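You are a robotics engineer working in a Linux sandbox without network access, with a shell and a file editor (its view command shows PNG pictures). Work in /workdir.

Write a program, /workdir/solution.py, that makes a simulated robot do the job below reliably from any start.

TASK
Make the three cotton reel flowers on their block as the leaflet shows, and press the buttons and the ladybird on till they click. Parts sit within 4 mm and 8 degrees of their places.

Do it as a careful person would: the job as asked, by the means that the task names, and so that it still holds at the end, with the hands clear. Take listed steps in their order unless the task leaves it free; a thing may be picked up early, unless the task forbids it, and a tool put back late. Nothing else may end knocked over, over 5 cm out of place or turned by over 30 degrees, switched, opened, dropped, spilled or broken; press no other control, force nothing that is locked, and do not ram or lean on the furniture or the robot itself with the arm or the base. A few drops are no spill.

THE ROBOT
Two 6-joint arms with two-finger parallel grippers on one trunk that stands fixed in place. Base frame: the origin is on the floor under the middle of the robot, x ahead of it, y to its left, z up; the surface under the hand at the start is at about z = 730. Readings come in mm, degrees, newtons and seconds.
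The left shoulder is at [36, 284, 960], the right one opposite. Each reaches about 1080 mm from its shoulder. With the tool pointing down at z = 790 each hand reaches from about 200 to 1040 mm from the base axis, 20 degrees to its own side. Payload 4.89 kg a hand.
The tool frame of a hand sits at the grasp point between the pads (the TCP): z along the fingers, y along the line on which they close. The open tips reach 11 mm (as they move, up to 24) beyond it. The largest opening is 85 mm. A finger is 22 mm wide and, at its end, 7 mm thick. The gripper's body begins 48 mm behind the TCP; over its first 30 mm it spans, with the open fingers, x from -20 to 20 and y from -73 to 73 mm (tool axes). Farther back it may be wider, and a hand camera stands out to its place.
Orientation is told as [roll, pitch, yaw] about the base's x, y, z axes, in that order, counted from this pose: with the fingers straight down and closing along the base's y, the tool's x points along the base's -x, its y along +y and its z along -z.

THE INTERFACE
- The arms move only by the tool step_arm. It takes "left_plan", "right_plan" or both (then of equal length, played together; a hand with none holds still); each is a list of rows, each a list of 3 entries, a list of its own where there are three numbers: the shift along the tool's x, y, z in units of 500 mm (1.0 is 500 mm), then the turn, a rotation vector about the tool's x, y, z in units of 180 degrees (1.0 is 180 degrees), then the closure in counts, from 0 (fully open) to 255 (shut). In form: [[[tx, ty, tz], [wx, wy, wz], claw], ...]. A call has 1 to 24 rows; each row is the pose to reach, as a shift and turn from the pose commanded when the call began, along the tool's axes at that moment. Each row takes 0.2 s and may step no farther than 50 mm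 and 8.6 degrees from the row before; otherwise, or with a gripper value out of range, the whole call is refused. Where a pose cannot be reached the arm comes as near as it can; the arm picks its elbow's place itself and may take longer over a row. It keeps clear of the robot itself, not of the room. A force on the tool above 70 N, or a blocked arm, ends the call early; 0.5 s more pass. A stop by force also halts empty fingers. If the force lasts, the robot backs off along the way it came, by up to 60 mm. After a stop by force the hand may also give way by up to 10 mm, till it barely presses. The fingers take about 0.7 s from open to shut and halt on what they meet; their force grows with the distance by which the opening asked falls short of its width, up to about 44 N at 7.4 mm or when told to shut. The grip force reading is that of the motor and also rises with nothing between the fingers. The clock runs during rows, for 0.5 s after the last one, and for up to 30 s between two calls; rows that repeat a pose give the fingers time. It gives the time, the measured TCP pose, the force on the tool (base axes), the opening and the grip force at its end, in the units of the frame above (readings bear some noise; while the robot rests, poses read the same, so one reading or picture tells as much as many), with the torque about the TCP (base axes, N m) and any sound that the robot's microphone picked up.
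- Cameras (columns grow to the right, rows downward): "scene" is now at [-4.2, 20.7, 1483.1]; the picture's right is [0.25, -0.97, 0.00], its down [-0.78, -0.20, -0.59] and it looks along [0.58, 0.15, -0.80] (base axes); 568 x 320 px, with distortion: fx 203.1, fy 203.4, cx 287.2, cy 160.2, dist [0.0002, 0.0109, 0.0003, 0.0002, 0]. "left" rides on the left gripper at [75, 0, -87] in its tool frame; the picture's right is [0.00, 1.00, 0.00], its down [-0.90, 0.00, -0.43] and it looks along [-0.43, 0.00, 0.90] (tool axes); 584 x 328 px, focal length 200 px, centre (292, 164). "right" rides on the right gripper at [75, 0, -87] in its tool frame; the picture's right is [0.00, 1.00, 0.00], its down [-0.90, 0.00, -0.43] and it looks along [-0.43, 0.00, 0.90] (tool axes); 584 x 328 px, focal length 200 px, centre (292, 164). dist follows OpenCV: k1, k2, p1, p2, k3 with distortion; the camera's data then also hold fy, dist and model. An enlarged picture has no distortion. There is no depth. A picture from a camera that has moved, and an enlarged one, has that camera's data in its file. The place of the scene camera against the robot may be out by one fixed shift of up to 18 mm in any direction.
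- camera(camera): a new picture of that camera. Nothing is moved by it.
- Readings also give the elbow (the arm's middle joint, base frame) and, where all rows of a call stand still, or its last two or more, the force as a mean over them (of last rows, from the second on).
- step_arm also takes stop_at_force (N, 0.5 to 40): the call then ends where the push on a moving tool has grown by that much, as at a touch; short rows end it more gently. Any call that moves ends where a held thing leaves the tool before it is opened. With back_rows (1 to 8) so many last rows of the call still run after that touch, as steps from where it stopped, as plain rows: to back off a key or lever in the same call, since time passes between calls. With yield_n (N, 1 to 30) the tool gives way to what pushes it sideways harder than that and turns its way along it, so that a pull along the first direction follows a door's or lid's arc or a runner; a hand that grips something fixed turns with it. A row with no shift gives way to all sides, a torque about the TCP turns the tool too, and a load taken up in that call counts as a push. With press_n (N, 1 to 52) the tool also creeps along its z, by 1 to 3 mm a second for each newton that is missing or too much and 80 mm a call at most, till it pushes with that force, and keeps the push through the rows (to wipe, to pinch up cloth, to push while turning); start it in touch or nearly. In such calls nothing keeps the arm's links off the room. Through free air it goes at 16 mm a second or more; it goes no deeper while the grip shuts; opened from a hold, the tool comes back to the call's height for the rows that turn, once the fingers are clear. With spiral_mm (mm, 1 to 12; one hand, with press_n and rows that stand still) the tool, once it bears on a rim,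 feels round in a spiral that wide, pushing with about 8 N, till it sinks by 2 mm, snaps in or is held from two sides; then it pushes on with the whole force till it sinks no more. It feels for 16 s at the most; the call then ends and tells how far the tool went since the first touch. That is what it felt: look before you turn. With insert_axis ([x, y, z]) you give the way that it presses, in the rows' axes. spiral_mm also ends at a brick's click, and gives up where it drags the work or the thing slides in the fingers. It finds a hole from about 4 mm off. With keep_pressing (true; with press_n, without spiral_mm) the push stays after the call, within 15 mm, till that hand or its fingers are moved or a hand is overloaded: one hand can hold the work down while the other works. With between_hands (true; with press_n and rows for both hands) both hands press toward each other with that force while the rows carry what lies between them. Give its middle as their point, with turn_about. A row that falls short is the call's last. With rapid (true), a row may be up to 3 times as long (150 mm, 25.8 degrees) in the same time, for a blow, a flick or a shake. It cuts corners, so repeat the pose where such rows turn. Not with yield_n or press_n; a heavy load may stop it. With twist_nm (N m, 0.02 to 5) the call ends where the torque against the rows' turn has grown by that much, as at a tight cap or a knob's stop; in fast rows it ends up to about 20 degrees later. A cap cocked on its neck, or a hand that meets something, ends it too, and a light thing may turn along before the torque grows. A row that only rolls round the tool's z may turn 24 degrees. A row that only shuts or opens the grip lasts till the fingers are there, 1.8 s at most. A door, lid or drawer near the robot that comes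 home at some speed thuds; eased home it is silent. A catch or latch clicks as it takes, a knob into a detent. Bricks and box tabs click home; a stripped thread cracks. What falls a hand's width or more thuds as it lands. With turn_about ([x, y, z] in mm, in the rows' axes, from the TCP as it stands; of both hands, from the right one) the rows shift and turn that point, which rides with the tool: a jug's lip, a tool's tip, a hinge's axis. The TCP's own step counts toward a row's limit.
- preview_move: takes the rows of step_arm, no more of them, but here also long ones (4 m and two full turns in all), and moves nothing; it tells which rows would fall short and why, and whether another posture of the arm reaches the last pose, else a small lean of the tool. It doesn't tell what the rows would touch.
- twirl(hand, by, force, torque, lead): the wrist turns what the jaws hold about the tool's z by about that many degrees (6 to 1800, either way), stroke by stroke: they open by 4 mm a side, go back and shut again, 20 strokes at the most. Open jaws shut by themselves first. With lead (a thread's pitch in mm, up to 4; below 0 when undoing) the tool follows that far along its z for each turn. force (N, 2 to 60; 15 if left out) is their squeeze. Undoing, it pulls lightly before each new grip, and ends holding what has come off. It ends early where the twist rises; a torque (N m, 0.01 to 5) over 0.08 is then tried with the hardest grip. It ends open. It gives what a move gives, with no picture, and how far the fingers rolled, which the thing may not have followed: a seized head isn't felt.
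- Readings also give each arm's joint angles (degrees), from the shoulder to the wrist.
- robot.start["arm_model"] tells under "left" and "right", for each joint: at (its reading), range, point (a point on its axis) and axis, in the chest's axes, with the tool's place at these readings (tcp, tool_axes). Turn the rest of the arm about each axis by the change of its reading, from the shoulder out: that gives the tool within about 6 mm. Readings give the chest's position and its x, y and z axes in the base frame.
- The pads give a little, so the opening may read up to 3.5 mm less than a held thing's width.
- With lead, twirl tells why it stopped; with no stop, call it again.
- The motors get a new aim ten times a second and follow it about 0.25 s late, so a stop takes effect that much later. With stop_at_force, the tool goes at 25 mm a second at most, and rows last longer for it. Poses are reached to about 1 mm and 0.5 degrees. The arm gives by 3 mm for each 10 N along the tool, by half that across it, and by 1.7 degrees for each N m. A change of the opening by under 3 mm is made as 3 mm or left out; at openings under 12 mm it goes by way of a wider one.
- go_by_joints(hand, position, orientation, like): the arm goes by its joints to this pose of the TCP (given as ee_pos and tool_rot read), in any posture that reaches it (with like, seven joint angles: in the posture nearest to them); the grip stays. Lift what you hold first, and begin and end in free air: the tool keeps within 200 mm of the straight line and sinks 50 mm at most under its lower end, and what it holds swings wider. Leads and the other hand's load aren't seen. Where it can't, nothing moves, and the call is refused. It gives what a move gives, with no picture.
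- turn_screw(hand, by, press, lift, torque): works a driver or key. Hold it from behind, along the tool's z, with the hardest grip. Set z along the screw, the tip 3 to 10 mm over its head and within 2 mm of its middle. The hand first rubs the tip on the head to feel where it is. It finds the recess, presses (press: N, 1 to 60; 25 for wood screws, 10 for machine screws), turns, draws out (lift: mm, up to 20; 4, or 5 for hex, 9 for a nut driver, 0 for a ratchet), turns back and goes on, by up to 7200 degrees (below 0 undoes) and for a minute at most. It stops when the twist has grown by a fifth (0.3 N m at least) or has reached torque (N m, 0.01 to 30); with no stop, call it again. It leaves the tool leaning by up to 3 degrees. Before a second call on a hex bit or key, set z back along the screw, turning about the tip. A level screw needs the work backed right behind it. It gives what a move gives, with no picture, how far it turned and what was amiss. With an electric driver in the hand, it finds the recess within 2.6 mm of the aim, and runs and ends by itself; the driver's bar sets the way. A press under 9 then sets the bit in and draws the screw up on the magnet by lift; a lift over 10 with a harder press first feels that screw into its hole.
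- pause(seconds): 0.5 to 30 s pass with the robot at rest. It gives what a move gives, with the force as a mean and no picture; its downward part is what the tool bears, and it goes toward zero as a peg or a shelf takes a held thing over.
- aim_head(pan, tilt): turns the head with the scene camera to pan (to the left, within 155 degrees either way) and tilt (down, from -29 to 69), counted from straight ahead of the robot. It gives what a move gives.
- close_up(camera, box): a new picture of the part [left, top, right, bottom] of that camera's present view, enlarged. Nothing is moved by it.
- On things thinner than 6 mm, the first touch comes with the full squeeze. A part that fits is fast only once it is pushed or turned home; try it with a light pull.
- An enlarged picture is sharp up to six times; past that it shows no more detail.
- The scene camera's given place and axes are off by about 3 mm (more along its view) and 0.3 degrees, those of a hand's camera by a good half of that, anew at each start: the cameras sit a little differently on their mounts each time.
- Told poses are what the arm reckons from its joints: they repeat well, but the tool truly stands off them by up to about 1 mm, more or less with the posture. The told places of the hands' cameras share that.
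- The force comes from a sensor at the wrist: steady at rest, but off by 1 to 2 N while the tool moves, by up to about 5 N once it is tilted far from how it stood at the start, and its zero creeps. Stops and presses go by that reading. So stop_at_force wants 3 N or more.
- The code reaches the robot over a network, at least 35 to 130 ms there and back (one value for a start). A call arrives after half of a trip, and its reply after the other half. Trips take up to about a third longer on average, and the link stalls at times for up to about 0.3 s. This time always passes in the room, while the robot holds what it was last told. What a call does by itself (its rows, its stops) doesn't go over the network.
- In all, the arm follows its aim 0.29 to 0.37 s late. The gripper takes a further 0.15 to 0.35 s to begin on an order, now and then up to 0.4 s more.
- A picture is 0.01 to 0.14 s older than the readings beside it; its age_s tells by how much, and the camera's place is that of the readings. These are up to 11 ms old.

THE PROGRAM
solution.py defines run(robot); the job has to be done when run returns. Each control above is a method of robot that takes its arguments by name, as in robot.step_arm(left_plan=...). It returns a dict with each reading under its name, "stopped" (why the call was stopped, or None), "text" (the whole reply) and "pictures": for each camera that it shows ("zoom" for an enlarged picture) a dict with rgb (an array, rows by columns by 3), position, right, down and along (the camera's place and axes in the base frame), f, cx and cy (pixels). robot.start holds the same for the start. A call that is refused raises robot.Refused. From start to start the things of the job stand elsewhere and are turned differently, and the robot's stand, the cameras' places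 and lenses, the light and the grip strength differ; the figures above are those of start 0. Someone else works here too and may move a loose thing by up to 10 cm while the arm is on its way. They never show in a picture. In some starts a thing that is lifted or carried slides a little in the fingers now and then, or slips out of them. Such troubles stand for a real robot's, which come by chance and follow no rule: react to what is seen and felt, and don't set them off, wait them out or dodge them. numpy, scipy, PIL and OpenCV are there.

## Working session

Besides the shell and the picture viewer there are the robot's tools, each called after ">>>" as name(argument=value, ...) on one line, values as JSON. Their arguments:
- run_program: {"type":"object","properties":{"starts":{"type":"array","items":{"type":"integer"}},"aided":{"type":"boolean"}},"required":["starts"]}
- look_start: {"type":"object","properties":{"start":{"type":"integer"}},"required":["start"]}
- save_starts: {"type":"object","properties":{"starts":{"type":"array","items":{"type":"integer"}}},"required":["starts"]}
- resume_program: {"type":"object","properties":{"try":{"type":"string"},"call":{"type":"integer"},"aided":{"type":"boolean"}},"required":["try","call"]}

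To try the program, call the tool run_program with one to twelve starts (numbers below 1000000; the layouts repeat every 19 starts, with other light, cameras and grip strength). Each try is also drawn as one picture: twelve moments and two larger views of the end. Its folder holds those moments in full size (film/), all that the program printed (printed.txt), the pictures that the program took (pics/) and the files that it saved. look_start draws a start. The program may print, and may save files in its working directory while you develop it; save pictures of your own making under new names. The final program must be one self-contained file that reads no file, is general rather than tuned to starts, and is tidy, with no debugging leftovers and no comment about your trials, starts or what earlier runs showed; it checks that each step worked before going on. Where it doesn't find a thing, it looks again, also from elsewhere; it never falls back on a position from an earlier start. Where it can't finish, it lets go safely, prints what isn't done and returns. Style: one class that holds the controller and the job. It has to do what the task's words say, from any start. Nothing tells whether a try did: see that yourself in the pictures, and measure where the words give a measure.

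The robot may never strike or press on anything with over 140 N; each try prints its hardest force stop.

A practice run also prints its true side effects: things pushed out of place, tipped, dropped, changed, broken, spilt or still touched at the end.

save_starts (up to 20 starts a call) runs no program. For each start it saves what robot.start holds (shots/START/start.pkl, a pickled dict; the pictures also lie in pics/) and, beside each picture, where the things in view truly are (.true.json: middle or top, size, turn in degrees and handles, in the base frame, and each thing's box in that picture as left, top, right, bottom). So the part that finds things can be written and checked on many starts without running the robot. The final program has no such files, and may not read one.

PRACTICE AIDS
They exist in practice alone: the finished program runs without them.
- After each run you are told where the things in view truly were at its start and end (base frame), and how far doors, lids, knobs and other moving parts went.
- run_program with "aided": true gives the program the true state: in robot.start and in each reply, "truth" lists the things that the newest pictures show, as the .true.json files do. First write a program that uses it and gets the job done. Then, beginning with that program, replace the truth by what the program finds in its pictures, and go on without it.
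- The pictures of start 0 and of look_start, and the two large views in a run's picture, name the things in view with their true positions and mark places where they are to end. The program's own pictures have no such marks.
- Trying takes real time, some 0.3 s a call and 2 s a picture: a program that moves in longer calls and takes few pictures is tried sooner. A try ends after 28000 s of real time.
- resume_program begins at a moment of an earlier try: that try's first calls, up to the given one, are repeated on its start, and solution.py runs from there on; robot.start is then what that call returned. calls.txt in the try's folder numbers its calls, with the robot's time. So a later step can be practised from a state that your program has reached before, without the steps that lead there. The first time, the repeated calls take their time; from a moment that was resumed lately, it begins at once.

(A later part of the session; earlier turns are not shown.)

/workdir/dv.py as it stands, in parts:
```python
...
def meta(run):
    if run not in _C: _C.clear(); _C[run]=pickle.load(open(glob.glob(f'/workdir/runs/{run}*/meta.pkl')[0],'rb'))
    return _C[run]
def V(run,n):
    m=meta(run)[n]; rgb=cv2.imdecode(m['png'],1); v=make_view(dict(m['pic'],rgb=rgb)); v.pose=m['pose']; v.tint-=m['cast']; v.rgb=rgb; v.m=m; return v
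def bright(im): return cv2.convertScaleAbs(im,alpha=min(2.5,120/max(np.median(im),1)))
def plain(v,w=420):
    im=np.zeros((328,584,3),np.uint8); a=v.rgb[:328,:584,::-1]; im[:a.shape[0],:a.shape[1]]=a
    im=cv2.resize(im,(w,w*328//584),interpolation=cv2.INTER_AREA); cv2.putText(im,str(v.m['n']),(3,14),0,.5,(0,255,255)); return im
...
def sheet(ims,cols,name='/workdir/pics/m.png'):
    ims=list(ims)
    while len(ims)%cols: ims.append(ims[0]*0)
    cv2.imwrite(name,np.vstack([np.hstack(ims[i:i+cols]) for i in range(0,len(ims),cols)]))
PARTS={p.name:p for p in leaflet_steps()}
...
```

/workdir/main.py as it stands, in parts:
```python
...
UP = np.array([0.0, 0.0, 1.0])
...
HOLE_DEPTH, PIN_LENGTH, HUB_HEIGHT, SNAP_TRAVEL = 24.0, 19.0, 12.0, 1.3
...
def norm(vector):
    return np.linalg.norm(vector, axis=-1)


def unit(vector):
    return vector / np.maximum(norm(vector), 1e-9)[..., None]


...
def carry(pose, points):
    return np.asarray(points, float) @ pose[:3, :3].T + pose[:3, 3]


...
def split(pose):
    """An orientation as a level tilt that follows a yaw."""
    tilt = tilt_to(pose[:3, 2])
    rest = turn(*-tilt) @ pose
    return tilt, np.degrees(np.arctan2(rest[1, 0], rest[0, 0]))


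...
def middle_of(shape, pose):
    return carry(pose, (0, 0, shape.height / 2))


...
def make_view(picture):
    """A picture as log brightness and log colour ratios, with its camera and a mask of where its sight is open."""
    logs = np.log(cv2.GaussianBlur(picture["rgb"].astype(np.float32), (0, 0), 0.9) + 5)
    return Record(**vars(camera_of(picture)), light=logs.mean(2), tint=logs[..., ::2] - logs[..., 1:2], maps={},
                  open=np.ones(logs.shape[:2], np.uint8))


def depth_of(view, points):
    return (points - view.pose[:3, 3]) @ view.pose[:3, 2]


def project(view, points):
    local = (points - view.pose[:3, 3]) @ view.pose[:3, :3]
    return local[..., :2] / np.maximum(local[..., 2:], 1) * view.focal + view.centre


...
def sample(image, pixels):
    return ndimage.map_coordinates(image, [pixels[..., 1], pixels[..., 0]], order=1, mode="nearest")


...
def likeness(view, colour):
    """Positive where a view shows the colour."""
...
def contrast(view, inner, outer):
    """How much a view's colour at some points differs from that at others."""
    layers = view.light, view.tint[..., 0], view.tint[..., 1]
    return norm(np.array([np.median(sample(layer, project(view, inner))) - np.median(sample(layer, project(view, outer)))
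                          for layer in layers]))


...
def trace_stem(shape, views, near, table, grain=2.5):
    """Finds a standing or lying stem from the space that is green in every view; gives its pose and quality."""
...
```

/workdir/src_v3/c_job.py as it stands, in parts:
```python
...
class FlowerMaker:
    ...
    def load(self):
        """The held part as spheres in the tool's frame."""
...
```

View /workdir/runs/042_start94/film.png

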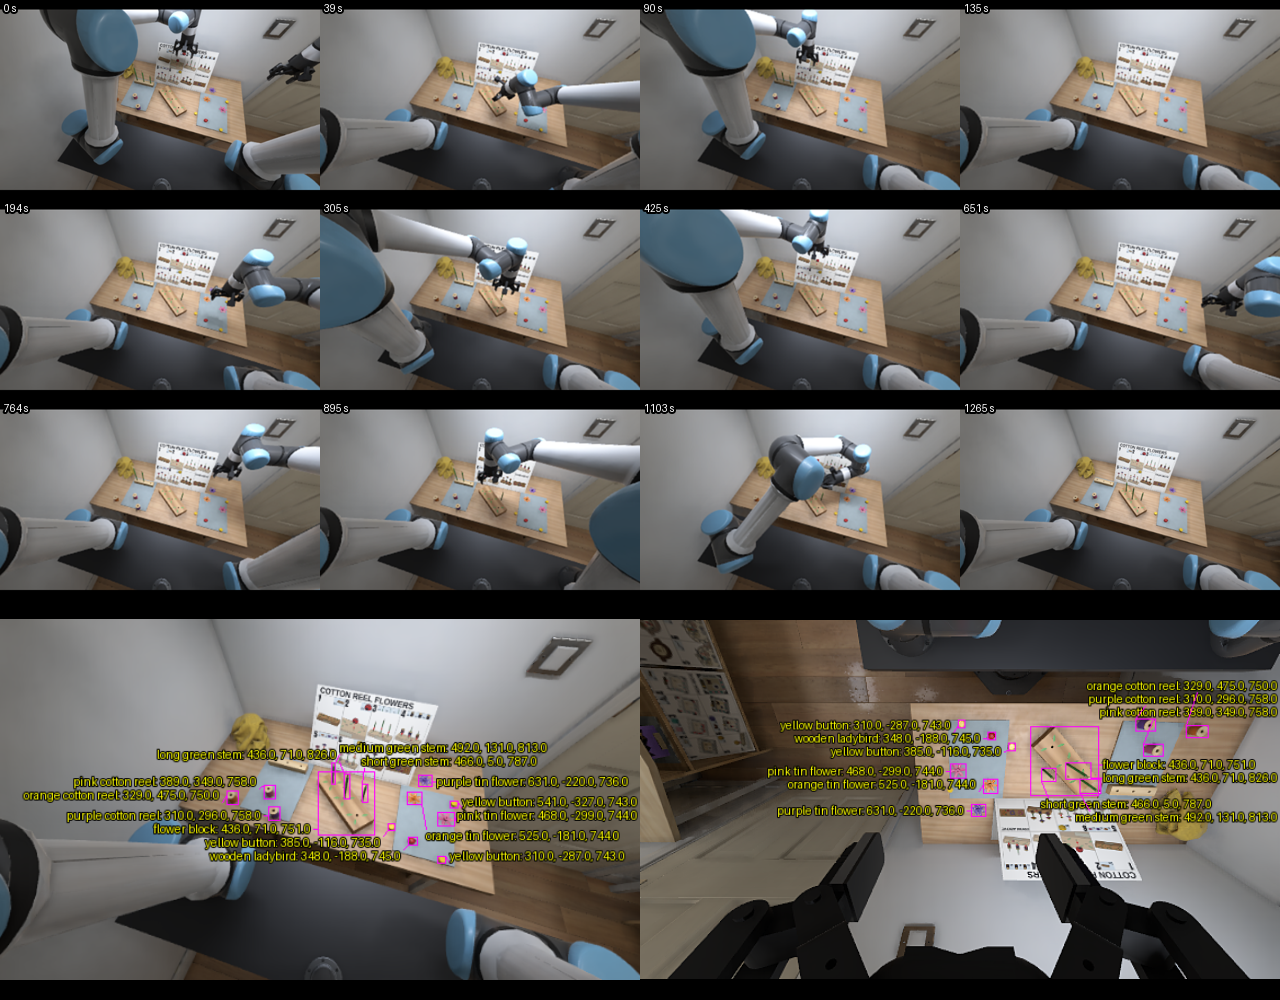

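```bash
cd /workdir && sed -n 37,135p runs/042_start94/log.txt | grep -v "block <P" | cut -c1-200; echo; sed -n 179,280p runs/042_start91/log.txt | grep -v "block <P" | cut -c1-200
```

```text
> fit short stem #101 left
  > locate short stem #101 left
    > examine stem [460.6   5.5 802.5] #101 left
      - trace_stem stem (view view view) [460.6   5.5 802.5] = (None 0.00)
    > survey view #117 left
      things pu[ 619 -216]1457 pu[301 281]318 pi[ 464 -297]1483 pi[379 339]521 re[ 347 -186]439 or[ 521 -180]1355 or[323 466]632 ye[672 566]33619 ye[ 540 -327]552 ye[ 380 -114]508 ye[ 309 -286]467 gr[
    > examine stem [460.6   5.5 802.5] #117 left
      - trace_stem stem (view view view) [460.6   5.5 802.5] = (None 0.00)
    > examine stem [538.  331.8 820.6] #127 left
      - trace_stem stem (view view view) [538.  331.8 820.6] = (None 0.00)
    > examine stem [538.2 390.1 834.7] #136 left
      - trace_stem stem (view view view) [538.2 390.1 834.7] = (None 0.00)
    > examine stem [684.5 442.2 744.2] #172 left
      PREVIEW left hand would fall short: row 16 (row 16: joint 6 at its end (1 is at the shoulder); short by 2.0 mm and 56.0 degrees; another posture of the arm reaches the last pose)
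      PREVIEW left hand would fall short: row 18 (row 18: joint 6 at its end (1 is at the shoulder); short by 2.0 mm and 54.0 degrees; another posture of the arm reaches the last pose)
      NO ROUTE <T [ 626.2  111.2 1106. ] t25.0 y-150.0>
    > examine stem [551.1 440.6 744.2] #185 left
      - trace_stem stem (view view view) [551.1 440.6 744.2] = (None 0.00)
    > examine stem [549.4 315.3 790.6] #198 left
      - trace_stem stem (view view view) [549.4 315.3 790.6] = (<P [534.7 388.4 743.2] t0.1 y-0.0> 0.52)
      - trace_stem stem (view view view) [534.8 388.3 800.2] = (None 0.00)
      = <P [534.7 388.4 743.2] t0.1 y-0.0>
    > survey None #218 left
      things pu[ 619 -216]1459 pu[301 281]316 pi[ 464 -297]1479 pi[379 339]515 re[ 347 -186]439 or[ 521 -180]1355 or[323 466]638 ye[671 566]33624 ye[ 540 -327]556 ye[ 380 -114]511 ye[ 309 -286]465 gr[
    = <P [534.7 388.4 743.2] t0.1 y-0.0>
  > pick short stem <T [534.8 388.3 827.4] t0.1 y56.2> #224 left
    ~ refine stem [77] by [ 0.2 -0.1  0. ] [-0.  0. -0.] share 0.61 err [  0.    0.2 -27.8] tilt 0.1/0 yaw 0.0
    #230 {'stop_at_force': 5.0} [535.1, 388.5, 864.8] F [0.0, -0.6, 0.8] op 22.1 stopped in row 11 (left hand): the force on the tool changed by as much as was asked; the  []
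    - feel <T [535.1 388.1 827.4] t0.1 y56.2> = 37.37
!! TROUBLE short stem the fingers met something on their way down
> recover #230 left
  - feel <T [535.2 388.4 904.8] t0.3 y56.4> 5.00 10.00 = 0.32
  > survey None #232 left
    things pu[ 619 -216]1455 pu[301 281]311 pi[ 464 -297]1487 pi[379 339]521 re[ 347 -186]441 or[ 521 -180]1351 or[323 466]641 ye[671 566]33604 ye[ 540 -327]558 ye[ 380 -114]508 ye[ 308 -286]469 gr[53
> fit short stem #238 left
  > locate short stem #238 left
    > examine stem [462.3   5.3 801.5] #238 left
      - trace_stem stem (view view view) [462.3   5.3 801.5] = (None 0.00)
    > survey view #254 left
      things pu[ 619 -216]1461 pu[301 281]318 pi[ 464 -297]1481 pi[380 339]515 re[ 347 -186]439 or[ 521 -180]1355 or[323 466]636 ye[672 566]33615 ye[ 540 -327]556 ye[ 380 -114]508 ye[ 309 -286]467 gr[
    > examine stem [459.2   5.5 803.4] #254 left
      - trace_stem stem (view view view) [459.2   5.5 803.4] = (None 0.00)
    > examine stem [538.  331.8 820.6] #264 left
      - trace_stem stem (view view view) [538.  331.8 820.6] = (None 0.00)
    > examine stem [538.2 390.2 835. ] #273 left
      - trace_stem stem (view view view) [538.2 390.2 835. ] = (None 0.00)
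    > examine stem [468.9 -16.1 811.4] #297 right
      - trace_stem stem (view view view) [468.9 -16.1 811.4] = (None 0.00)
    > examine stem [685.6 443.  744.2] #318 left
      PREVIEW left hand would fall short: row 16 (row 16: joint 6 at its end (1 is at the shoulder); short by 3.0 mm and 58.0 degrees; another posture of the arm reaches the last pose)
      PREVIEW left hand would fall short: row 18 (row 18: joint 6 at its end (1 is at the shoulder); short by 2.0 mm and 56.0 degrees; another posture of the arm reaches the last pose)
      NO ROUTE <T [ 628.6  111.8 1106. ] t25.0 y-149.8>
    > examine stem [551.6 441.2 744.2] #331 left
      - trace_stem stem (view view view) [551.6 441.2 744.2] = (None 0.00)
    > examine stem [655.8 280.1 744.2] #344 left
      - trace_stem stem (view view view) [655.8 280.1 744.2] = (None 0.00)
    > examine stem [549.9 314.5 790.6] #353 left
      - trace_stem stem (view view view) [549.9 314.5 790.6] = (<P [534.7 388.6 743.2] t0.1 y-0.0> 0.50)
      - trace_stem stem (view view view) [534.8 388.5 800.2] = (None 0.00)
      = <P [534.7 388.6 743.2] t0.1 y-0.0>
    > survey None #374 left
      things pu[ 619 -216]1461 pu[301 281]318 pi[ 464 -297]1483 pi[380 339]515 re[ 347 -186]443 or[ 521 -180]1353 or[323 466]641 ye[671 566]33621 ye[ 540 -327]552 ye[ 380 -114]508 ye[ 309 -286]465 gr[
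    = <P [534.7 388.6 743.2] t0.1 y-0.0>
  > pick short stem <T [534.8 388.4 827.4] t0.1 y78.7> #380 left
    ~ refine stem [127] by [ 0.3 -0.1  0. ] [ 0.  0. -0.] share 0.53 err [  0.1  -0.6 -28.8] tilt 0.1/0 yaw 0.0
    #386 {'stop_at_force': 5.0} [536.0, 388.5, 865.0] F [-0.3, -0.5, 1.0] op 21.8 stopped in row 10 (left hand): the force on the tool changed by as much as was asked; the  []
    - feel <T [535.1 388.4 827.4] t0.1 y78.7> = 37.58
!! TROUBLE short stem the fingers met something on their way down
> recover #386 left
  - feel <T [536.  388.5 905. ] t0.3 y79.1> 5.00 10.00 = 0.17
  > survey None #388 left
    things pu[ 619 -216]1455 pu[301 281]318 pi[ 464 -297]1476 pi[379 339]513 re[ 347 -186]437 or[ 521 -180]1355 or[323 466]641 ye[672 567]33203 ye[ 540 -327]556 ye[ 380 -114]515 ye[ 309 -286]465 gr[53
> fit short stem #394 left
  > locate short stem #394 left
    > examine stem [459.2   5.5 803.5] #394 left
      - trace_stem stem (view view view) [459.2   5.5 803.5] = (None 0.00)
    > survey view #410 left
      things pu[ 619 -216]1453 pu[301 281]322 pi[ 464 -297]1483 pi[379 339]515 re[ 347 -186]439 or[ 521 -180]1360 or[323 466]636 ye[672 567]33212 ye[ 540 -327]554 ye[ 380 -114]513 ye[ 309 -286]467 gr[
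    > examine stem [460.6   5.5 802.5] #410 left
      - trace_stem stem (view view view) [460.6   5.5 802.5] = (None 0.00)
    > examine stem [538.1 331.9 820.6] #420 left
      - trace_stem stem (view view view) [538.1 331.9 820.6] = (None 0.00)
    > examine stem [538.  390.1 834. ] #429 left
      - trace_stem stem (view view view) [538.  390.1 834. ] = (None 0.00)
    > examine stem [546.8 443.5 744.2] #468 left
      - trace_stem stem (view view view) [546.8 443.5 744.2] = (None 0.00)
    > examine stem [547.3 317.6 791.4] #481 left
      - trace_stem stem (view view view) [547.3 317.6 791.4] = (None 0.00)
!! TROUBLE short stem it was not found
> recover #494 left
  - feel <T [593.2 490.2 954.9] t24.9 y-59.5> 5.00 10.00 = 0.58
  > survey None #496 left

> fit long stem #337 left
  > locate long stem #337 left
    > examine stem [486.2 261.1 743.8] #337 left
      - trace_stem stem (view view view) [486.2 261.1 743.8] = (<P [459.3 274.1 733.5] t86.4 y23.3> 0.81)
      - trace_stem stem (view view view) [539.5 248.1 738.8] = (<P [602.2 227.6 743. ] t93.6 y100.3> 0.85)
      = <P [602.2 227.6 743. ] t93.6 y100.3>
    > survey None #356 left
      things pu[ 516 -288]1253 pu[479 431]675 pi[ 562 -201]1455 pi[500 328]584 re[ 415 -103]433 or[431 366]539 or[ 336 -244]1589 ye[720 616]34272 ye[ 637 -187]597 ye[485 -92]465 ye[ 413 -259]446 gr[57
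    = <P [602.2 227.6 743. ] t93.6 y100.3>
  > pick long stem <T [489.1 259.6 758.4] t24.3 y-19.5> #362 left
    ~ refine stem [128] by [0.1 0.3 0. ] [ 0.  0. -0.] share 0.71 err [-17.9   6.   -1.3] tilt 93.6/86 yaw 0.0
    #368 {'stop_at_force': 5.0} [489.9, 259.6, 760.7] F [-0.5, -0.1, -0.3] op 22.4 stopped in row 19 (left hand): the force on the tool changed by as much as was asked; the  []
    - feel <T [489.2 259.9 758.4] t24.3 y-19.5> = 2.43
    - feel <T [489.8 259.7 830.9] t24.2 y-19.2> 5.00 15.00 = 0.47
    = True
  > insert long stem #370 left
    > find_mouth long stem #370 left
      !! SLID long stem tool frame [-17.5   0.9   5.7] tilt 108 72 pic 129
      !! SLID long stem tool frame [-17.5   0.9   5.7] tilt 108 72 pic 130
      !! SLID long stem tool frame [-17.6   1.3   5.8] tilt 108 72 pic 131
      !! SLID long stem tool frame [-17.6   1.3   5.8] tilt 108 72 pic 132
      > track_block (view view) #380 left
        - find_block (view view) = True
        = True
      = [458.9 133.  765.8]
    > check_grip #385 left
      !! SLID long stem tool frame [-17.7   1.1   5. ] tilt 179 0 pic 133
      ~ held stem 133 by [ 0.7  0.6 -0.1] [-0.2 -0.6  0. ] share 0.87 err [-0.7  0.5 18.3] tilt 0.8/179 yaw 0.0
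    > lower long stem <P [458.9 133.  741.8] t0.0 y72.0> [458.9 133.  765.8] [0. 0. 0.] #386 left
      #392 {'stop_at_force': 4.0} [472.6, 111.4, 875.8] F [-1.9, -2.9, -1.7] op 0.0 stopped in row 9 (left hand): the force on the tool changed by as much as was asked; the c []
!! TROUBLE long stem it slipped out of the fingers
> recover #392 left
  - feel <T [472.5 111.3 940.9] t71.9 y-58.1> 5.00 10.00 = 0.46
  > survey None #394 left
    things pu[ 516 -288]1260 pu[479 431]667 pi[ 562 -201]1457 pi[500 328]580 re[ 415 -103]433 or[431 366]541 or[ 336 -244]1578 ye[720 617]34283 ye[ 637 -187]595 ye[485 -92]467 ye[ 413 -259]441 gr[573 
> check long stem #401 left
  > measure long stem #401 left
    > track_block (view view) #409 left
      - find_block (view view) = True
      = True
    > inspect long stem (view view) #409 left
      ~ refine stem [138, 140] by [-4.6  6.1  0.4] [-6.   0.2 -0. ] share 0.47 err [ 0.3 -0.1  0.7] tilt 6.0/174 yaw 0.0
      = (<P [460.  132.1 742.6] t6.0 y41.9> 0.47)
    = (<P [460.  132.1 742.6] t6.0 y41.9> <P [458.9 132.8 741.8] t0.0 y41.9>)
  > trim long stem <P [460.  132.1 742.6] t6.0 y41.9> <P [458.9 132.8 741.8] t0.0 y41.9> #409 left
    ~ refine stem [142] by [-0. -0.  0.] [ 0. -0.  0.] share 0.03 err [ 0.3 -0.1  0.7] tilt 6.0/174 yaw 0.0
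!! TROUBLE long stem it has been moved
> recover #413 left
  - feel <T [ 444.6  151.2 1014.7] t5.7 y-48.2> 5.00 10.00 = 0.00
  > survey None #415 left
    things pu[ 516 -288]1266 pu[479 431]667 pi[ 562 -201]1464 pi[500 328]584 re[ 415 -103]435 or[431 366]547 or[ 336 -244]1596 ye[720 617]34266 ye[ 637 -187]599 ye[485 -92]467 ye[ 413 -259]448 gr[573 
> check long stem #421 left
  > measure long stem #421 left
    > track_block (view view) #429 left
      - find_block (view view) = True
      = True
    > inspect long stem (view view) #429 left
      ~ refine stem [147, 149] by [-4.6  5.8  1.1] [-6.   0.2 -0. ] share 0.44 err [ 0.4 -0.3  1.4] tilt 6.0/174 yaw 0.0
      = (<P [460.  131.9 743.3] t6.0 y41.9> 0.44)
    = (<P [460.  131.9 743.3] t6.0 y41.9> <P [458.9 132.9 741.8] t0.0 y41.9>)
  > trim long stem <P [460.  131.9 743.3] t6.0 y41.9> <P [458.9 132.9 741.8] t0.0 y41.9> #429 left
    ~ refine stem [151] by [-0.1 -0.2  0. ] [ 0. -0. -0.] share 0.16 err [ 0.3 -0.5  1.4] tilt 6.0/174 yaw 0.0
!! TROUBLE long stem it has been moved
> recover #433 left
  - feel <T [ 444.6  150.6 1015.1] t6.0 y-25.5> 5.00 10.00 = 0.58
  > survey None #435 left
    things pu[ 516 -288]1253 pu[479 431]669 pi[ 562 -201]1453 pi[500 328]578 re[ 415 -103]433 or[431 366]545 or[ 336 -244]1587 ye[720 617]34331 ye[ 637 -187]599 ye[485 -92]467 ye[ 413 -259]448 gr[573 
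> check long stem #441 left
  > measure long stem #441 left
    > track_block (view view) #449 left
      - find_block (view view) = True
      = True
    > inspect long stem (view view) #449 left
      ~ refine stem [156, 158] by [-4.6  6.   0.9] [-5.9  0.2 -0. ] share 0.46 err [ 0.3 -0.2  1.1] tilt 5.9/174 yaw 0.0
      = (<P [460.  132.1 743.1] t5.9 y41.9> 0.46)
    = (<P [460.  132.1 743.1] t5.9 y41.9> <P [458.9 132.8 741.8] t0.0 y41.9>)
  > trim long stem <P [460.  132.1 743.1] t5.9 y41.9> <P [458.9 132.8 741.8] t0.0 y41.9> #449 left
    ~ refine stem [160] by [-0.2 -0.1 -0. ] [ 0. -0.  0.] share 0.31 err [ 0.1 -0.3  1.1] tilt 5.9/174 yaw 0.0
    - feel <T [450.5 143.  881.6] t5.9 y-70.6> = 0.47
    > check_grip #456 left
      !! SLID long stem tool frame [-0.5 -0.4  1.2] tilt 174 6 pic 161
      ~ held stem 161 by [-0.1 -0.1  0.1] [0.  0.1 0. ] share 0.53 err [-0.   0.6  1.2] tilt 5.9/174 yaw 0.0
    > settle long stem <P [458.9 132.8 741.8] t0.0 y41.9> #459 left
      #460 {'stop_at_force': 5} [458.7, 132.8, 882.2] F [0.0, -0.4, -0.4] op 8.0 stopped in row 2 (left hand): the force on the tool changed by as much as was asked; the c []
      - feel <T [458.6 132.8 879.1] t0.2 y-70.6> 4.00 5 = 3.08
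      > press_home long stem #460 left
      > let_go 49.00 #460 left
        - feel <T [458.7 132.8 946.2] t0.3 y-70.6> 5.00 10.00 = 0.51
> check long stem #462 left
  > measure long stem #462 left
    > track_block (view view) #470 left
      - find_block (view view) = True
      = True
    > inspect long stem (view view) #470 left
      ~ refine stem [162, 164] by [0.4 1.2 0.5] [-0.4 -0.1 -0. ] share 0.52 err [0.3 0.1 0.8] tilt 0.4/180 yaw 0.0
      = (<P [459.8 133.8 742.3] t0.4 y42.0> 0.52)
    = (<P [459.8 133.8 742.3] t0.4 y42.0> <P [458.9 132.9 741.8] t0.0 y42.0>)
> fit medium stem #470 left
```

```bash
cd /workdir && sed -n 38,120p runs/042_start88/log.txt | grep -v "block <P" | cut -c1-200; cat dv.py
```

```text
> fit short stem #92 left
  > locate short stem #92 left
    > examine stem [395.9 320.9 744.3] #92 left
      - trace_stem stem (view view view) [395.9 320.9 744.3] = (<P [431.1 359.9 734.5] t89.3 y137.8> 0.69)
      = <P [431.1 359.9 734.5] t89.3 y137.8>
    > survey None #102 left
      things pu[455 -60]1299 pu[409 531]669 pi[ 554 -116]1492 pi[473 534]712 re[387  17]413 or[521  19]1120 or[367 643]1026 ye[669 768]30656 ye[ 480 -143]526 ye[462  62]452 ye[ 388 -103]420 gr[537 590
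    = <P [431.1 359.9 734.5] t89.3 y137.8>
  > pick short stem <T [384.  319.2 758. ] t28.1 y53.3> #108 right
    ~ refine stem [42] by [ 0.2 -0.2  0.1] [-0.  0.  0.] share 0.61 err [-0.7 -0.7  1.2] tilt 89.3/90 yaw 0.0
    - feel <T [384.3 319.  758. ] t28.1 y53.3> = 1.85
!! TROUBLE short stem the fingers did not close on it
> recover #115 right
  - feel <T [383.6 320.4 801.6] t28.2 y53.0> 5.00 10.00 = 3.42
  > survey None #117 right
    things pu[455 -59]1293 pu[409 532]673 pi[ 554 -116]1492 pi[473 534]717 re[387  17]407 or[521  20]1111 or[367 643]1026 ye[669 768]30718 ye[ 480 -143]526 ye[462  62]448 ye[ 388 -103]420 gr[537 590]1
> fit short stem #124 right
  > locate short stem #124 right
    > examine stem [396.7 320.8 744.3] #124 right
      - trace_stem stem (view view view) [396.7 320.8 744.3] = (<P [432.8 361.5 734.3] t89.3 y29.7> 0.60)
      = <P [432.8 361.5 734.3] t89.3 y29.7>
    > survey None #134 left
      things pu[455 -59]1302 pu[409 532]675 pi[ 554 -116]1492 pi[473 534]717 re[387  17]415 or[521  19]1120 or[368 643]1024 ye[669 769]30673 ye[ 480 -143]528 ye[462  62]450 ye[ 388 -103]420 gr[537 590
    = <P [432.8 361.5 734.3] t89.3 y29.7>
  > pick short stem <T [373.2 305.1 758. ] t28.1 y53.8> #140 right
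    ~ refine stem [54] by [ 0.2 -0.2  0.1] [-0. -0.  0.] share 0.60 err [0.4 0.6 1. ] tilt 89.3/90 yaw 0.0
    #146 {'stop_at_force': 5.0} [373.7, 305.2, 759.4] F [-0.6, -0.5, 0.1] op 14.7 stopped in row 19 (right hand): the force on the tool changed by as much as was asked; the []
    - feel <T [373.5 304.9 758. ] t28.1 y53.8> = 1.45
!! TROUBLE short stem the fingers did not close on it
> recover #147 right
  - feel <T [373.4 305.7 801.8] t28.0 y54.0> 5.00 10.00 = 2.39
  > survey None #149 right
    things pu[456 -59]1293 pu[409 532]671 pi[ 554 -116]1497 pi[473 534]710 re[387  17]411 or[521  19]1115 or[367 643]1026 ye[669 768]30649 ye[ 480 -143]530 ye[462  62]446 ye[ 388 -103]418 gr[537 590]1
> fit short stem #156 right
  > locate short stem #156 right
    > examine stem [400.7 317.  744.3] #156 right
      - trace_stem stem (view view view) [400.7 317.  744.3] = (<P [435.4 356.6 735. ] t89.7 y21.5> 0.76)
      = <P [435.4 356.6 735. ] t89.7 y21.5>
    > survey None #166 left
      things pu[455 -60]1302 pu[409 532]665 pi[ 554 -116]1488 pi[473 534]708 re[387  17]413 or[521  19]1128 or[367 643]1031 ye[669 769]30686 ye[ 480 -143]528 ye[462  62]448 ye[ 388 -103]422 gr[537 590
    = <P [435.4 356.6 735. ] t89.7 y21.5>
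  > restage short stem <P [435.4 356.6 735. ] t89.7 y21.5> #172 left
    > pick short stem <T [430.8 358.  757.3] t11.3 y50.7> #174 left
      ~ refine stem [66] by [ 0.1 -0.1  0. ] [-0. -0.  0.] share 0.84 err [-0.7 -0.5  1.3] tilt 89.7/90 yaw 0.0
      - feel <T [430.9 357.9 757.3] t11.3 y50.7> = 0.28
!! TROUBLE short stem the fingers did not close on it
> recover #181 left
  - feel <T [431.3 357.8 800.7] t11.3 y50.8> 5.00 10.00 = 3.14
  > survey None #183 left
    things pu[455 -59]1289 pu[409 531]678 pi[ 554 -116]1484 pi[473 534]721 re[387  17]409 or[521  19]1120 or[367 643]1020 ye[669 768]30731 ye[ 480 -143]528 ye[462  62]446 ye[ 388 -103]422 gr[537 590]1
> fit short stem #189 left
  > locate short stem #189 left
    > examine stem [402.8 315.6 744.3] #189 left
      - trace_stem stem (view view view) [402.8 315.6 744.3] = (<P [439.3 355.7 734. ] t89.2 y91.8> 0.57)
      = <P [439.3 355.7 734. ] t89.2 y91.8>
    > survey None #199 left
      things pu[455 -60]1286 pu[409 532]673 pi[ 554 -116]1494 pi[473 534]708 re[387  17]409 or[521  19]1115 or[367 643]1020 ye[669 769]30744 ye[ 480 -143]524 ye[462  62]452 ye[ 388 -103]418 gr[537 590
    = <P [439.3 355.7 734. ] t89.2 y91.8>
  > restage short stem <P [439.3 355.7 734. ] t89.2 y91.8> #205 left
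    > pick short stem <T [434.8 357.3 756.4] t11.3 y49.3> #207 left
      ~ refine stem [78] by [ 0. -0. -0.] [-0.  0. -0.] share 0.82 err [0.1 0.5 0.8] tilt 89.2/90 yaw 0.0
      - feel <T [434.9 357.2 756.4] t11.3 y49.3> = 0.90
      - feel <T [435.6 357.7 826.3] t11.6 y49.2> 5.00 15.00 = 0.62
      = True
    > set_down [8] #215 left
      #224 {'stop_at_force': 5.0} [447.4, 393.2, 761.4] F [-0.4, 0.0, 2.8] op 0.0 stopped in row 12 (left hand): the held thing left the tool; the commanded pose is now the []
!! TROUBLE short stem it slipped out of the fingers
> recover #224 left
  - feel <T [447.3 393.3 801.4] t0.2 y13.4> 5.00 10.00 = 0.41
  > survey None #226 left
    !! MOVED short green stem [402. 312. 734.] [394. 376. 734.] 90
    things pu[455 -60]1297 pu[409 532]669 pi[ 554 -116]1484 pi[473 534]704 re[387  17]411 or[521  20]1120 or[368 643]1018 ye[669 769]30742 ye[ 480 -143]528 ye[462  62]452 ye[ 388 -103]420 gr[537 590]1
> fit short stem #232 left
  > locate short stem #232 left
    > examine stem [398.4 374.3 744.3] #232 left
import pickle,glob,sys,time
exec(open('/workdir/main.py').read())
np.set_printoptions(suppress=True,precision=2,linewidth=200)
_C={}
def meta(run):
    if run not in _C: _C.clear(); _C[run]=pickle.load(open(glob.glob(f'/workdir/runs/{run}*/meta.pkl')[0],'rb'))
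    return _C[run]
def V(run,n):
    m=meta(run)[n]; rgb=cv2.imdecode(m['png'],1); v=make_view(dict(m['pic'],rgb=rgb)); v.pose=m['pose']; v.tint-=m['cast']; v.rgb=rgb; v.m=m; return v
def bright(im): return cv2.convertScaleAbs(im,alpha=min(2.5,120/max(np.median(im),1)))
def plain(v,w=420):
    im=np.zeros((328,584,3),np.uint8); a=v.rgb[:328,:584,::-1]; im[:a.shape[0],:a.shape[1]]=a
    im=cv2.resize(im,(w,w*328//584),interpolation=cv2.INTER_AREA); cv2.putText(im,str(v.m['n']),(3,14),0,.5,(0,255,255)); return im
def overlay(shape,pose,view,half=None,size=300,reach=.6):
    e=find_edges(shape,pose,view,reach); P=middle_of(shape,pose); c=project(view,P)
    r=(half or max(shape.radius,shape.height/2)*1.5)*view.focal/depth_of(view,P); k=size/2/r
    im=bright(cv2.warpAffine(view.rgb[...,::-1].copy(),np.array([[k,0,size/2-k*c[0]],[0,k,size/2-k*c[1]]]),(size,size),flags=cv2.INTER_CUBIC))
    if e:
        for p,w,m in zip(project(view,carry(pose,e.points)),e.weight,edge_misses([e],pose)):
            cv2.circle(im,tuple(np.round(((p-c)*k+size/2)*16).astype(int)),16,(0,255,0) if w>.5 and abs(m)<.45 else (255,0,0) if w<=.5 else (0,0,255),-1,shift=4)
    return im
def sheet(ims,cols,name='/workdir/pics/m.png'):
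    ims=list(ims)
    while len(ims)%cols: ims.append(ims[0]*0)
    cv2.imwrite(name,np.vstack([np.hstack(ims[i:i+cols]) for i in range(0,len(ims),cols)]))
PARTS={p.name:p for p in leaflet_steps()}
def truth_pose(v,key,shape,near=None):
    T=[t for t in v.m['truth'] if key in t['name']]; t=min(T,key=lambda t:norm(np.array(t['centre'])-(v.m['point'] if near is None else near)))
    return shift(*t['centre'])@turn(z=t['yaw'])@shift(z=-shape.height/2),t
if __name__=='__main__' and len(sys.argv)>2:
    ns=[int(x) for x in sys.argv[2:]]; sheet([plain(V(sys.argv[1],n)) for n in ns],min(3,len(ns)))
```

```bash
cd /workdir && cat > t_x.py <<'E'
exec(open('dv.py').read().split("if __name__")[0])
M=meta('042_start91')
ns=[m['n'] for m in M if 337<=m['call']<=362 and m['cam']!='scene']+[128,133,162,164]
print(ns)
sheet([plain(V('042_start91',n),584) for n in ns],3)
E
python3 t_x.py
```

```text
[118, 119, 120, 121, 122, 123, 128, 133, 162, 164]
```

View /workdir/pics/m.png

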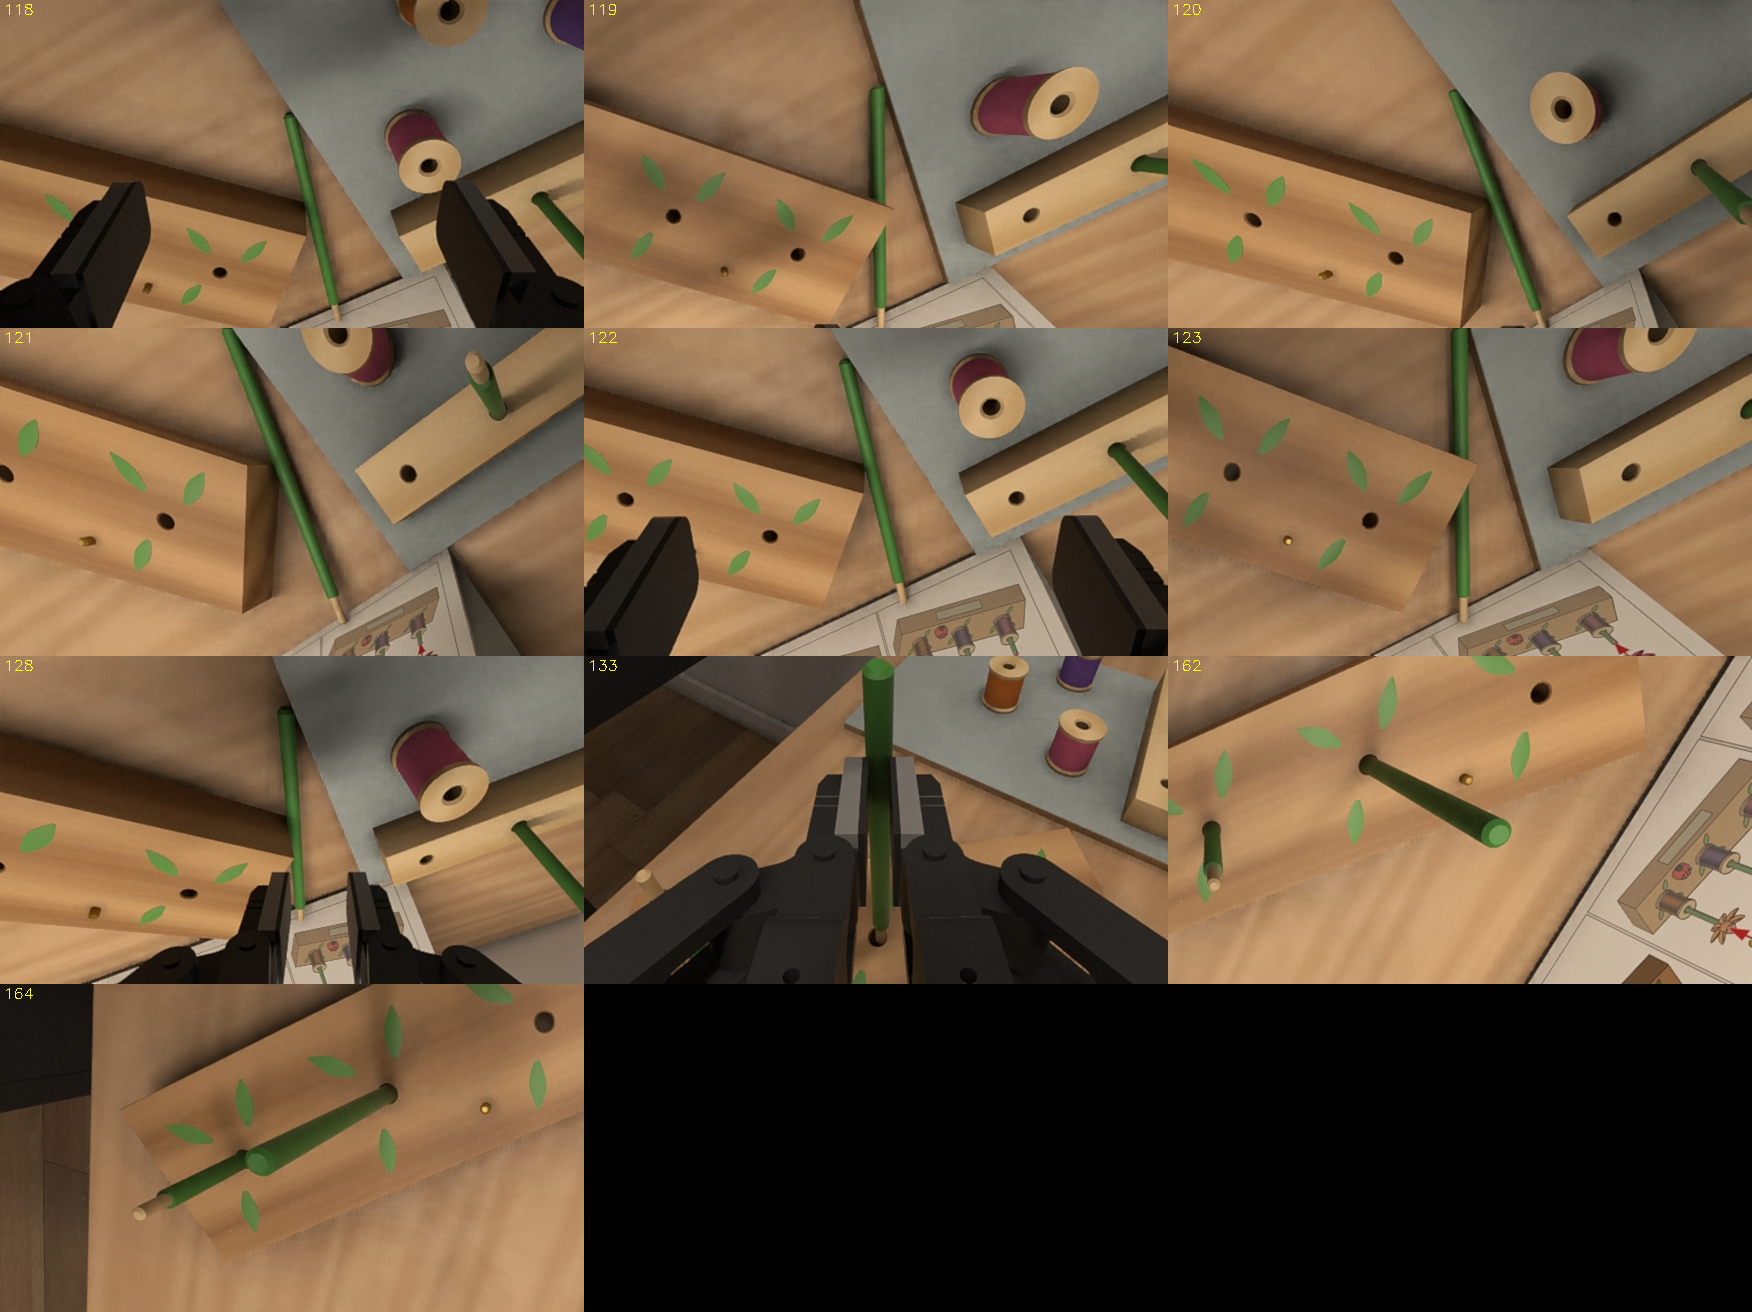

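```bash
cd /workdir && ls runs/*/meta.pkl | wc -l && cat > t_sense.py <<'E'
import sys,glob,pickle
exec(open('dv.py').read().split("if __name__")[0])
import re
cases=[]
for f in sorted(glob.glob('runs/*/meta.pkl')):
    run=f.split('/')[1]
    if int(run[:3])<15: continue
    try: M=meta(run)
    except Exception: continue
    G={}
    for m in M:
        if m['cam']!='scene' and 'examine' in m.get('stack',[]) and m['point'] is not None: G.setdefault((tuple(np.round(m['point'],3)),m['call']//25),[]).append(m['n'])
    G2={}
    for (p,_),ns in G.items(): G2.setdefault(p,[]).extend(ns)
    for p,ns in G2.items():
        if len(ns)!=3: continue
        T=[t for n in ns for t in M[n]['truth'] if 'green stem' in t['name'] and 30<t['tilt']<150 and norm(np.array(t['centre'])-p)<60]
        if not T: continue
        if M[ns[0]]['pic']['f']*100/ max(np.linalg.norm(M[ns[0]]['pose'][:3,3]-p),1)>260: continue
        t=min(T,key=lambda t:norm(np.array(t['centre'])-p))
        cases.append((run,ns,np.array(p),t,[{k:M[n][k] for k in ('png','pic','pose','cast')} for n in ns],M[ns[0]]['block'][2,3]-36))
pickle.dump(cases,open('exp/lying.pkl','wb')); print(len(cases))
E
python3 t_sense.py; nproc
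```

```text
95
217
2
```

```bash
cd /workdir && cat > t_sense2.py <<'E'
import sys,glob,pickle
exec(open('dv.py').read().split("if __name__")[0])
cases=pickle.load(open('exp/lying.pkl','rb'))
def VV(m):
    rgb=cv2.imdecode(m['png'],1); v=make_view(dict(m['pic'],rgb=rgb)); v.pose=m['pose']; v.tint-=m['cast']; v.rgb=rgb; return v
_pc=pin_contrast; rec=[]
def pin_contrast(shape,pose,views):
    rec.append(pose); return _pc(shape,pose,views)
out=[]
for i,(run,ns,p,t,ms,table) in enumerate(cases):
    if i%2!=int(sys.argv[1]): continue
    shape=PARTS[t['name'].replace(' green','')].shape; views=[VV(m) for m in ms]; rec.clear()
    pose,q=trace_stem(shape,views,p,table)
    if pose is None or len(rec)<2: print(i,run,ns,'none'); continue
    out.append((i,list(rec),pose,q))
    e=norm(middle_of(shape,pose)-t['centre'])
    if e>4: print(i,run,ns,'err %.1f q %.2f'%(e,q))
pickle.dump(out,open('exp/lying_out%s.pkl'%sys.argv[1],'wb'))
E
(time python3 t_sense2.py 0 > o1.txt & python3 t_sense2.py 1 > o2.txt; wait) 2>&1 | grep real; cat o1.txt o2.txt
```

```text
real	1m0.462s
142 025_start15 [146, 147, 148] err 4.6 q 0.73
156 025_start6 [87, 88, 89] err 4.2 q 0.81
160 025_start6 [131, 132, 133] err 4.4 q 0.76
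200 042_start91 [121, 122, 123] err 18.9 q 0.85
206 042_start92 [97, 98, 99] err 4.9 q 0.73
169 029_start18 [47, 48, 49] err 4.4 q 0.76
```

```bash
cd /workdir && cat > t_sense3.py <<'E'
import sys,glob,pickle
exec(open('dv.py').read().split("if __name__")[0])
cases=pickle.load(open('exp/lying.pkl','rb'))
def VV(m):
    rgb=cv2.imdecode(m['png'],1); v=make_view(dict(m['pic'],rgb=rgb)); v.pose=m['pose']; v.tint-=m['cast']; v.rgb=rgb; return v
def new(shape,pose,views,agg):
    pin = carry(pose, np.outer(shape.height - np.arange(3, PIN_LENGTH - 5), UP)); s=[]
    for view in views:
        px=project(view,pin)
        if (px<2).any() or (px>np.array(view.light.shape[::-1])-3).any(): continue
        side=6 * unit(np.cross(pose[:3, 2], view.pose[:3, 3] - pin[0]))
        c=min(contrast(view, pin, pin + side), contrast(view, pin, pin - side))
        g=np.median(sample(likeness(view,'green'),px))
        s.append(c*(g<0))
    return agg(s) if s else 0.1
R=[]
for i,rec,pose,q in pickle.load(open('exp/lying_out0.pkl','rb'))+pickle.load(open('exp/lying_out1.pkl','rb')):
    run,ns,p,t,ms,table=cases[i]; shape=PARTS[t['name'].replace(' green','')].shape; views=[VV(m) for m in ms]
    pair=sorted(rec[:2],key=lambda P:norm(middle_of(shape,P)-t['centre']))
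    if norm(middle_of(shape,pair[0])-t['centre'])>10: continue
    R.append([i]+[pin_contrast(shape,P,views) for P in pair]+[new(shape,P,views,np.mean) for P in pair]+[new(shape,P,views,np.median) for P in pair])
R=np.array(R); print(len(R))
for k in (1,3,5):
    o=np.argsort(R[:,k]/(R[:,k+1]+1e-3))[:6]; print(k); print(R[o][:,[0,k,k+1]])
    print('right pct',np.percentile(R[:,k],[0,2,10,50]),'wrong',np.percentile(R[:,k+1],[50,90,98,100]))
E
python3 t_sense3.py
```

```text
217
1
[[200.     0.62   0.95]
 [170.     0.75   0.74]
 [199.     0.64   0.59]
 [162.     0.77   0.64]
 [ 39.     1.01   0.84]
 [160.     0.78   0.63]]
right pct [0.23 0.25 0.38 0.77] wrong [0.1  0.5  0.8  0.95]
3
[[194.     0.12   0.18]
 [170.     0.25   0.25]
 [162.     0.26   0.21]
 [ 57.     0.07   0.06]
 [160.     0.26   0.21]
 [164.     0.26   0.2 ]]
right pct [0.07 0.08 0.13 0.25] wrong [0.03 0.17 0.2  0.25]
5
[[194.     0.12   0.19]
 [170.     0.26   0.32]
 [156.     0.26   0.26]
 [163.     0.25   0.23]
 [160.     0.25   0.22]
 [159.     0.25   0.21]]
right pct [0.06 0.06 0.11 0.24] wrong [0.03 0.16 0.2  0.32]
```

```bash
cd /workdir && cat > t_sense4.py <<'E'
import sys,glob,pickle
exec(open('dv.py').read().split("if __name__")[0])
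cases=pickle.load(open('exp/lying.pkl','rb'))
def VV(m):
    rgb=cv2.imdecode(m['png'],1); v=make_view(dict(m['pic'],rgb=rgb)); v.pose=m['pose']; v.tint-=m['cast']; v.rgb=rgb; return v
O={o[0]:o for o in pickle.load(open('exp/lying_out0.pkl','rb'))+pickle.load(open('exp/lying_out1.pkl','rb'))}
ims=[]
for i in map(int,sys.argv[1:]):
    _,rec,pose,q=O[i]
    run,ns,p,t,ms,table=cases[i]; shape=PARTS[t['name'].replace(' green','')].shape; views=[VV(m) for m in ms]
    pair=sorted(rec[:2],key=lambda P:norm(middle_of(shape,P)-t['centre']))
    for P in pair:
        for v in views:
            c3=carry(P,(0,0,shape.height-10)); c=project(v,c3); k=100/(22*v.focal/depth_of(v,c3))
            im=bright(cv2.warpAffine(v.rgb[...,::-1].copy(),np.array([[k,0,100-k*c[0]],[0,k,100-k*c[1]]]),(200,200),flags=cv2.INTER_CUBIC))
            for z in (3,13): cv2.circle(im,tuple(np.round((project(v,carry(P,(0,0,shape.height-z)))-c)*k+100).astype(int)),1,(0,0,255),-1)
            cv2.putText(im,str(i),(3,14),0,.5,(0,255,255)); ims.append(im)
sheet(ims,6)
E
python3 t_sense4.py 194 170 162 57 199 39
```

```text
(no output)
```

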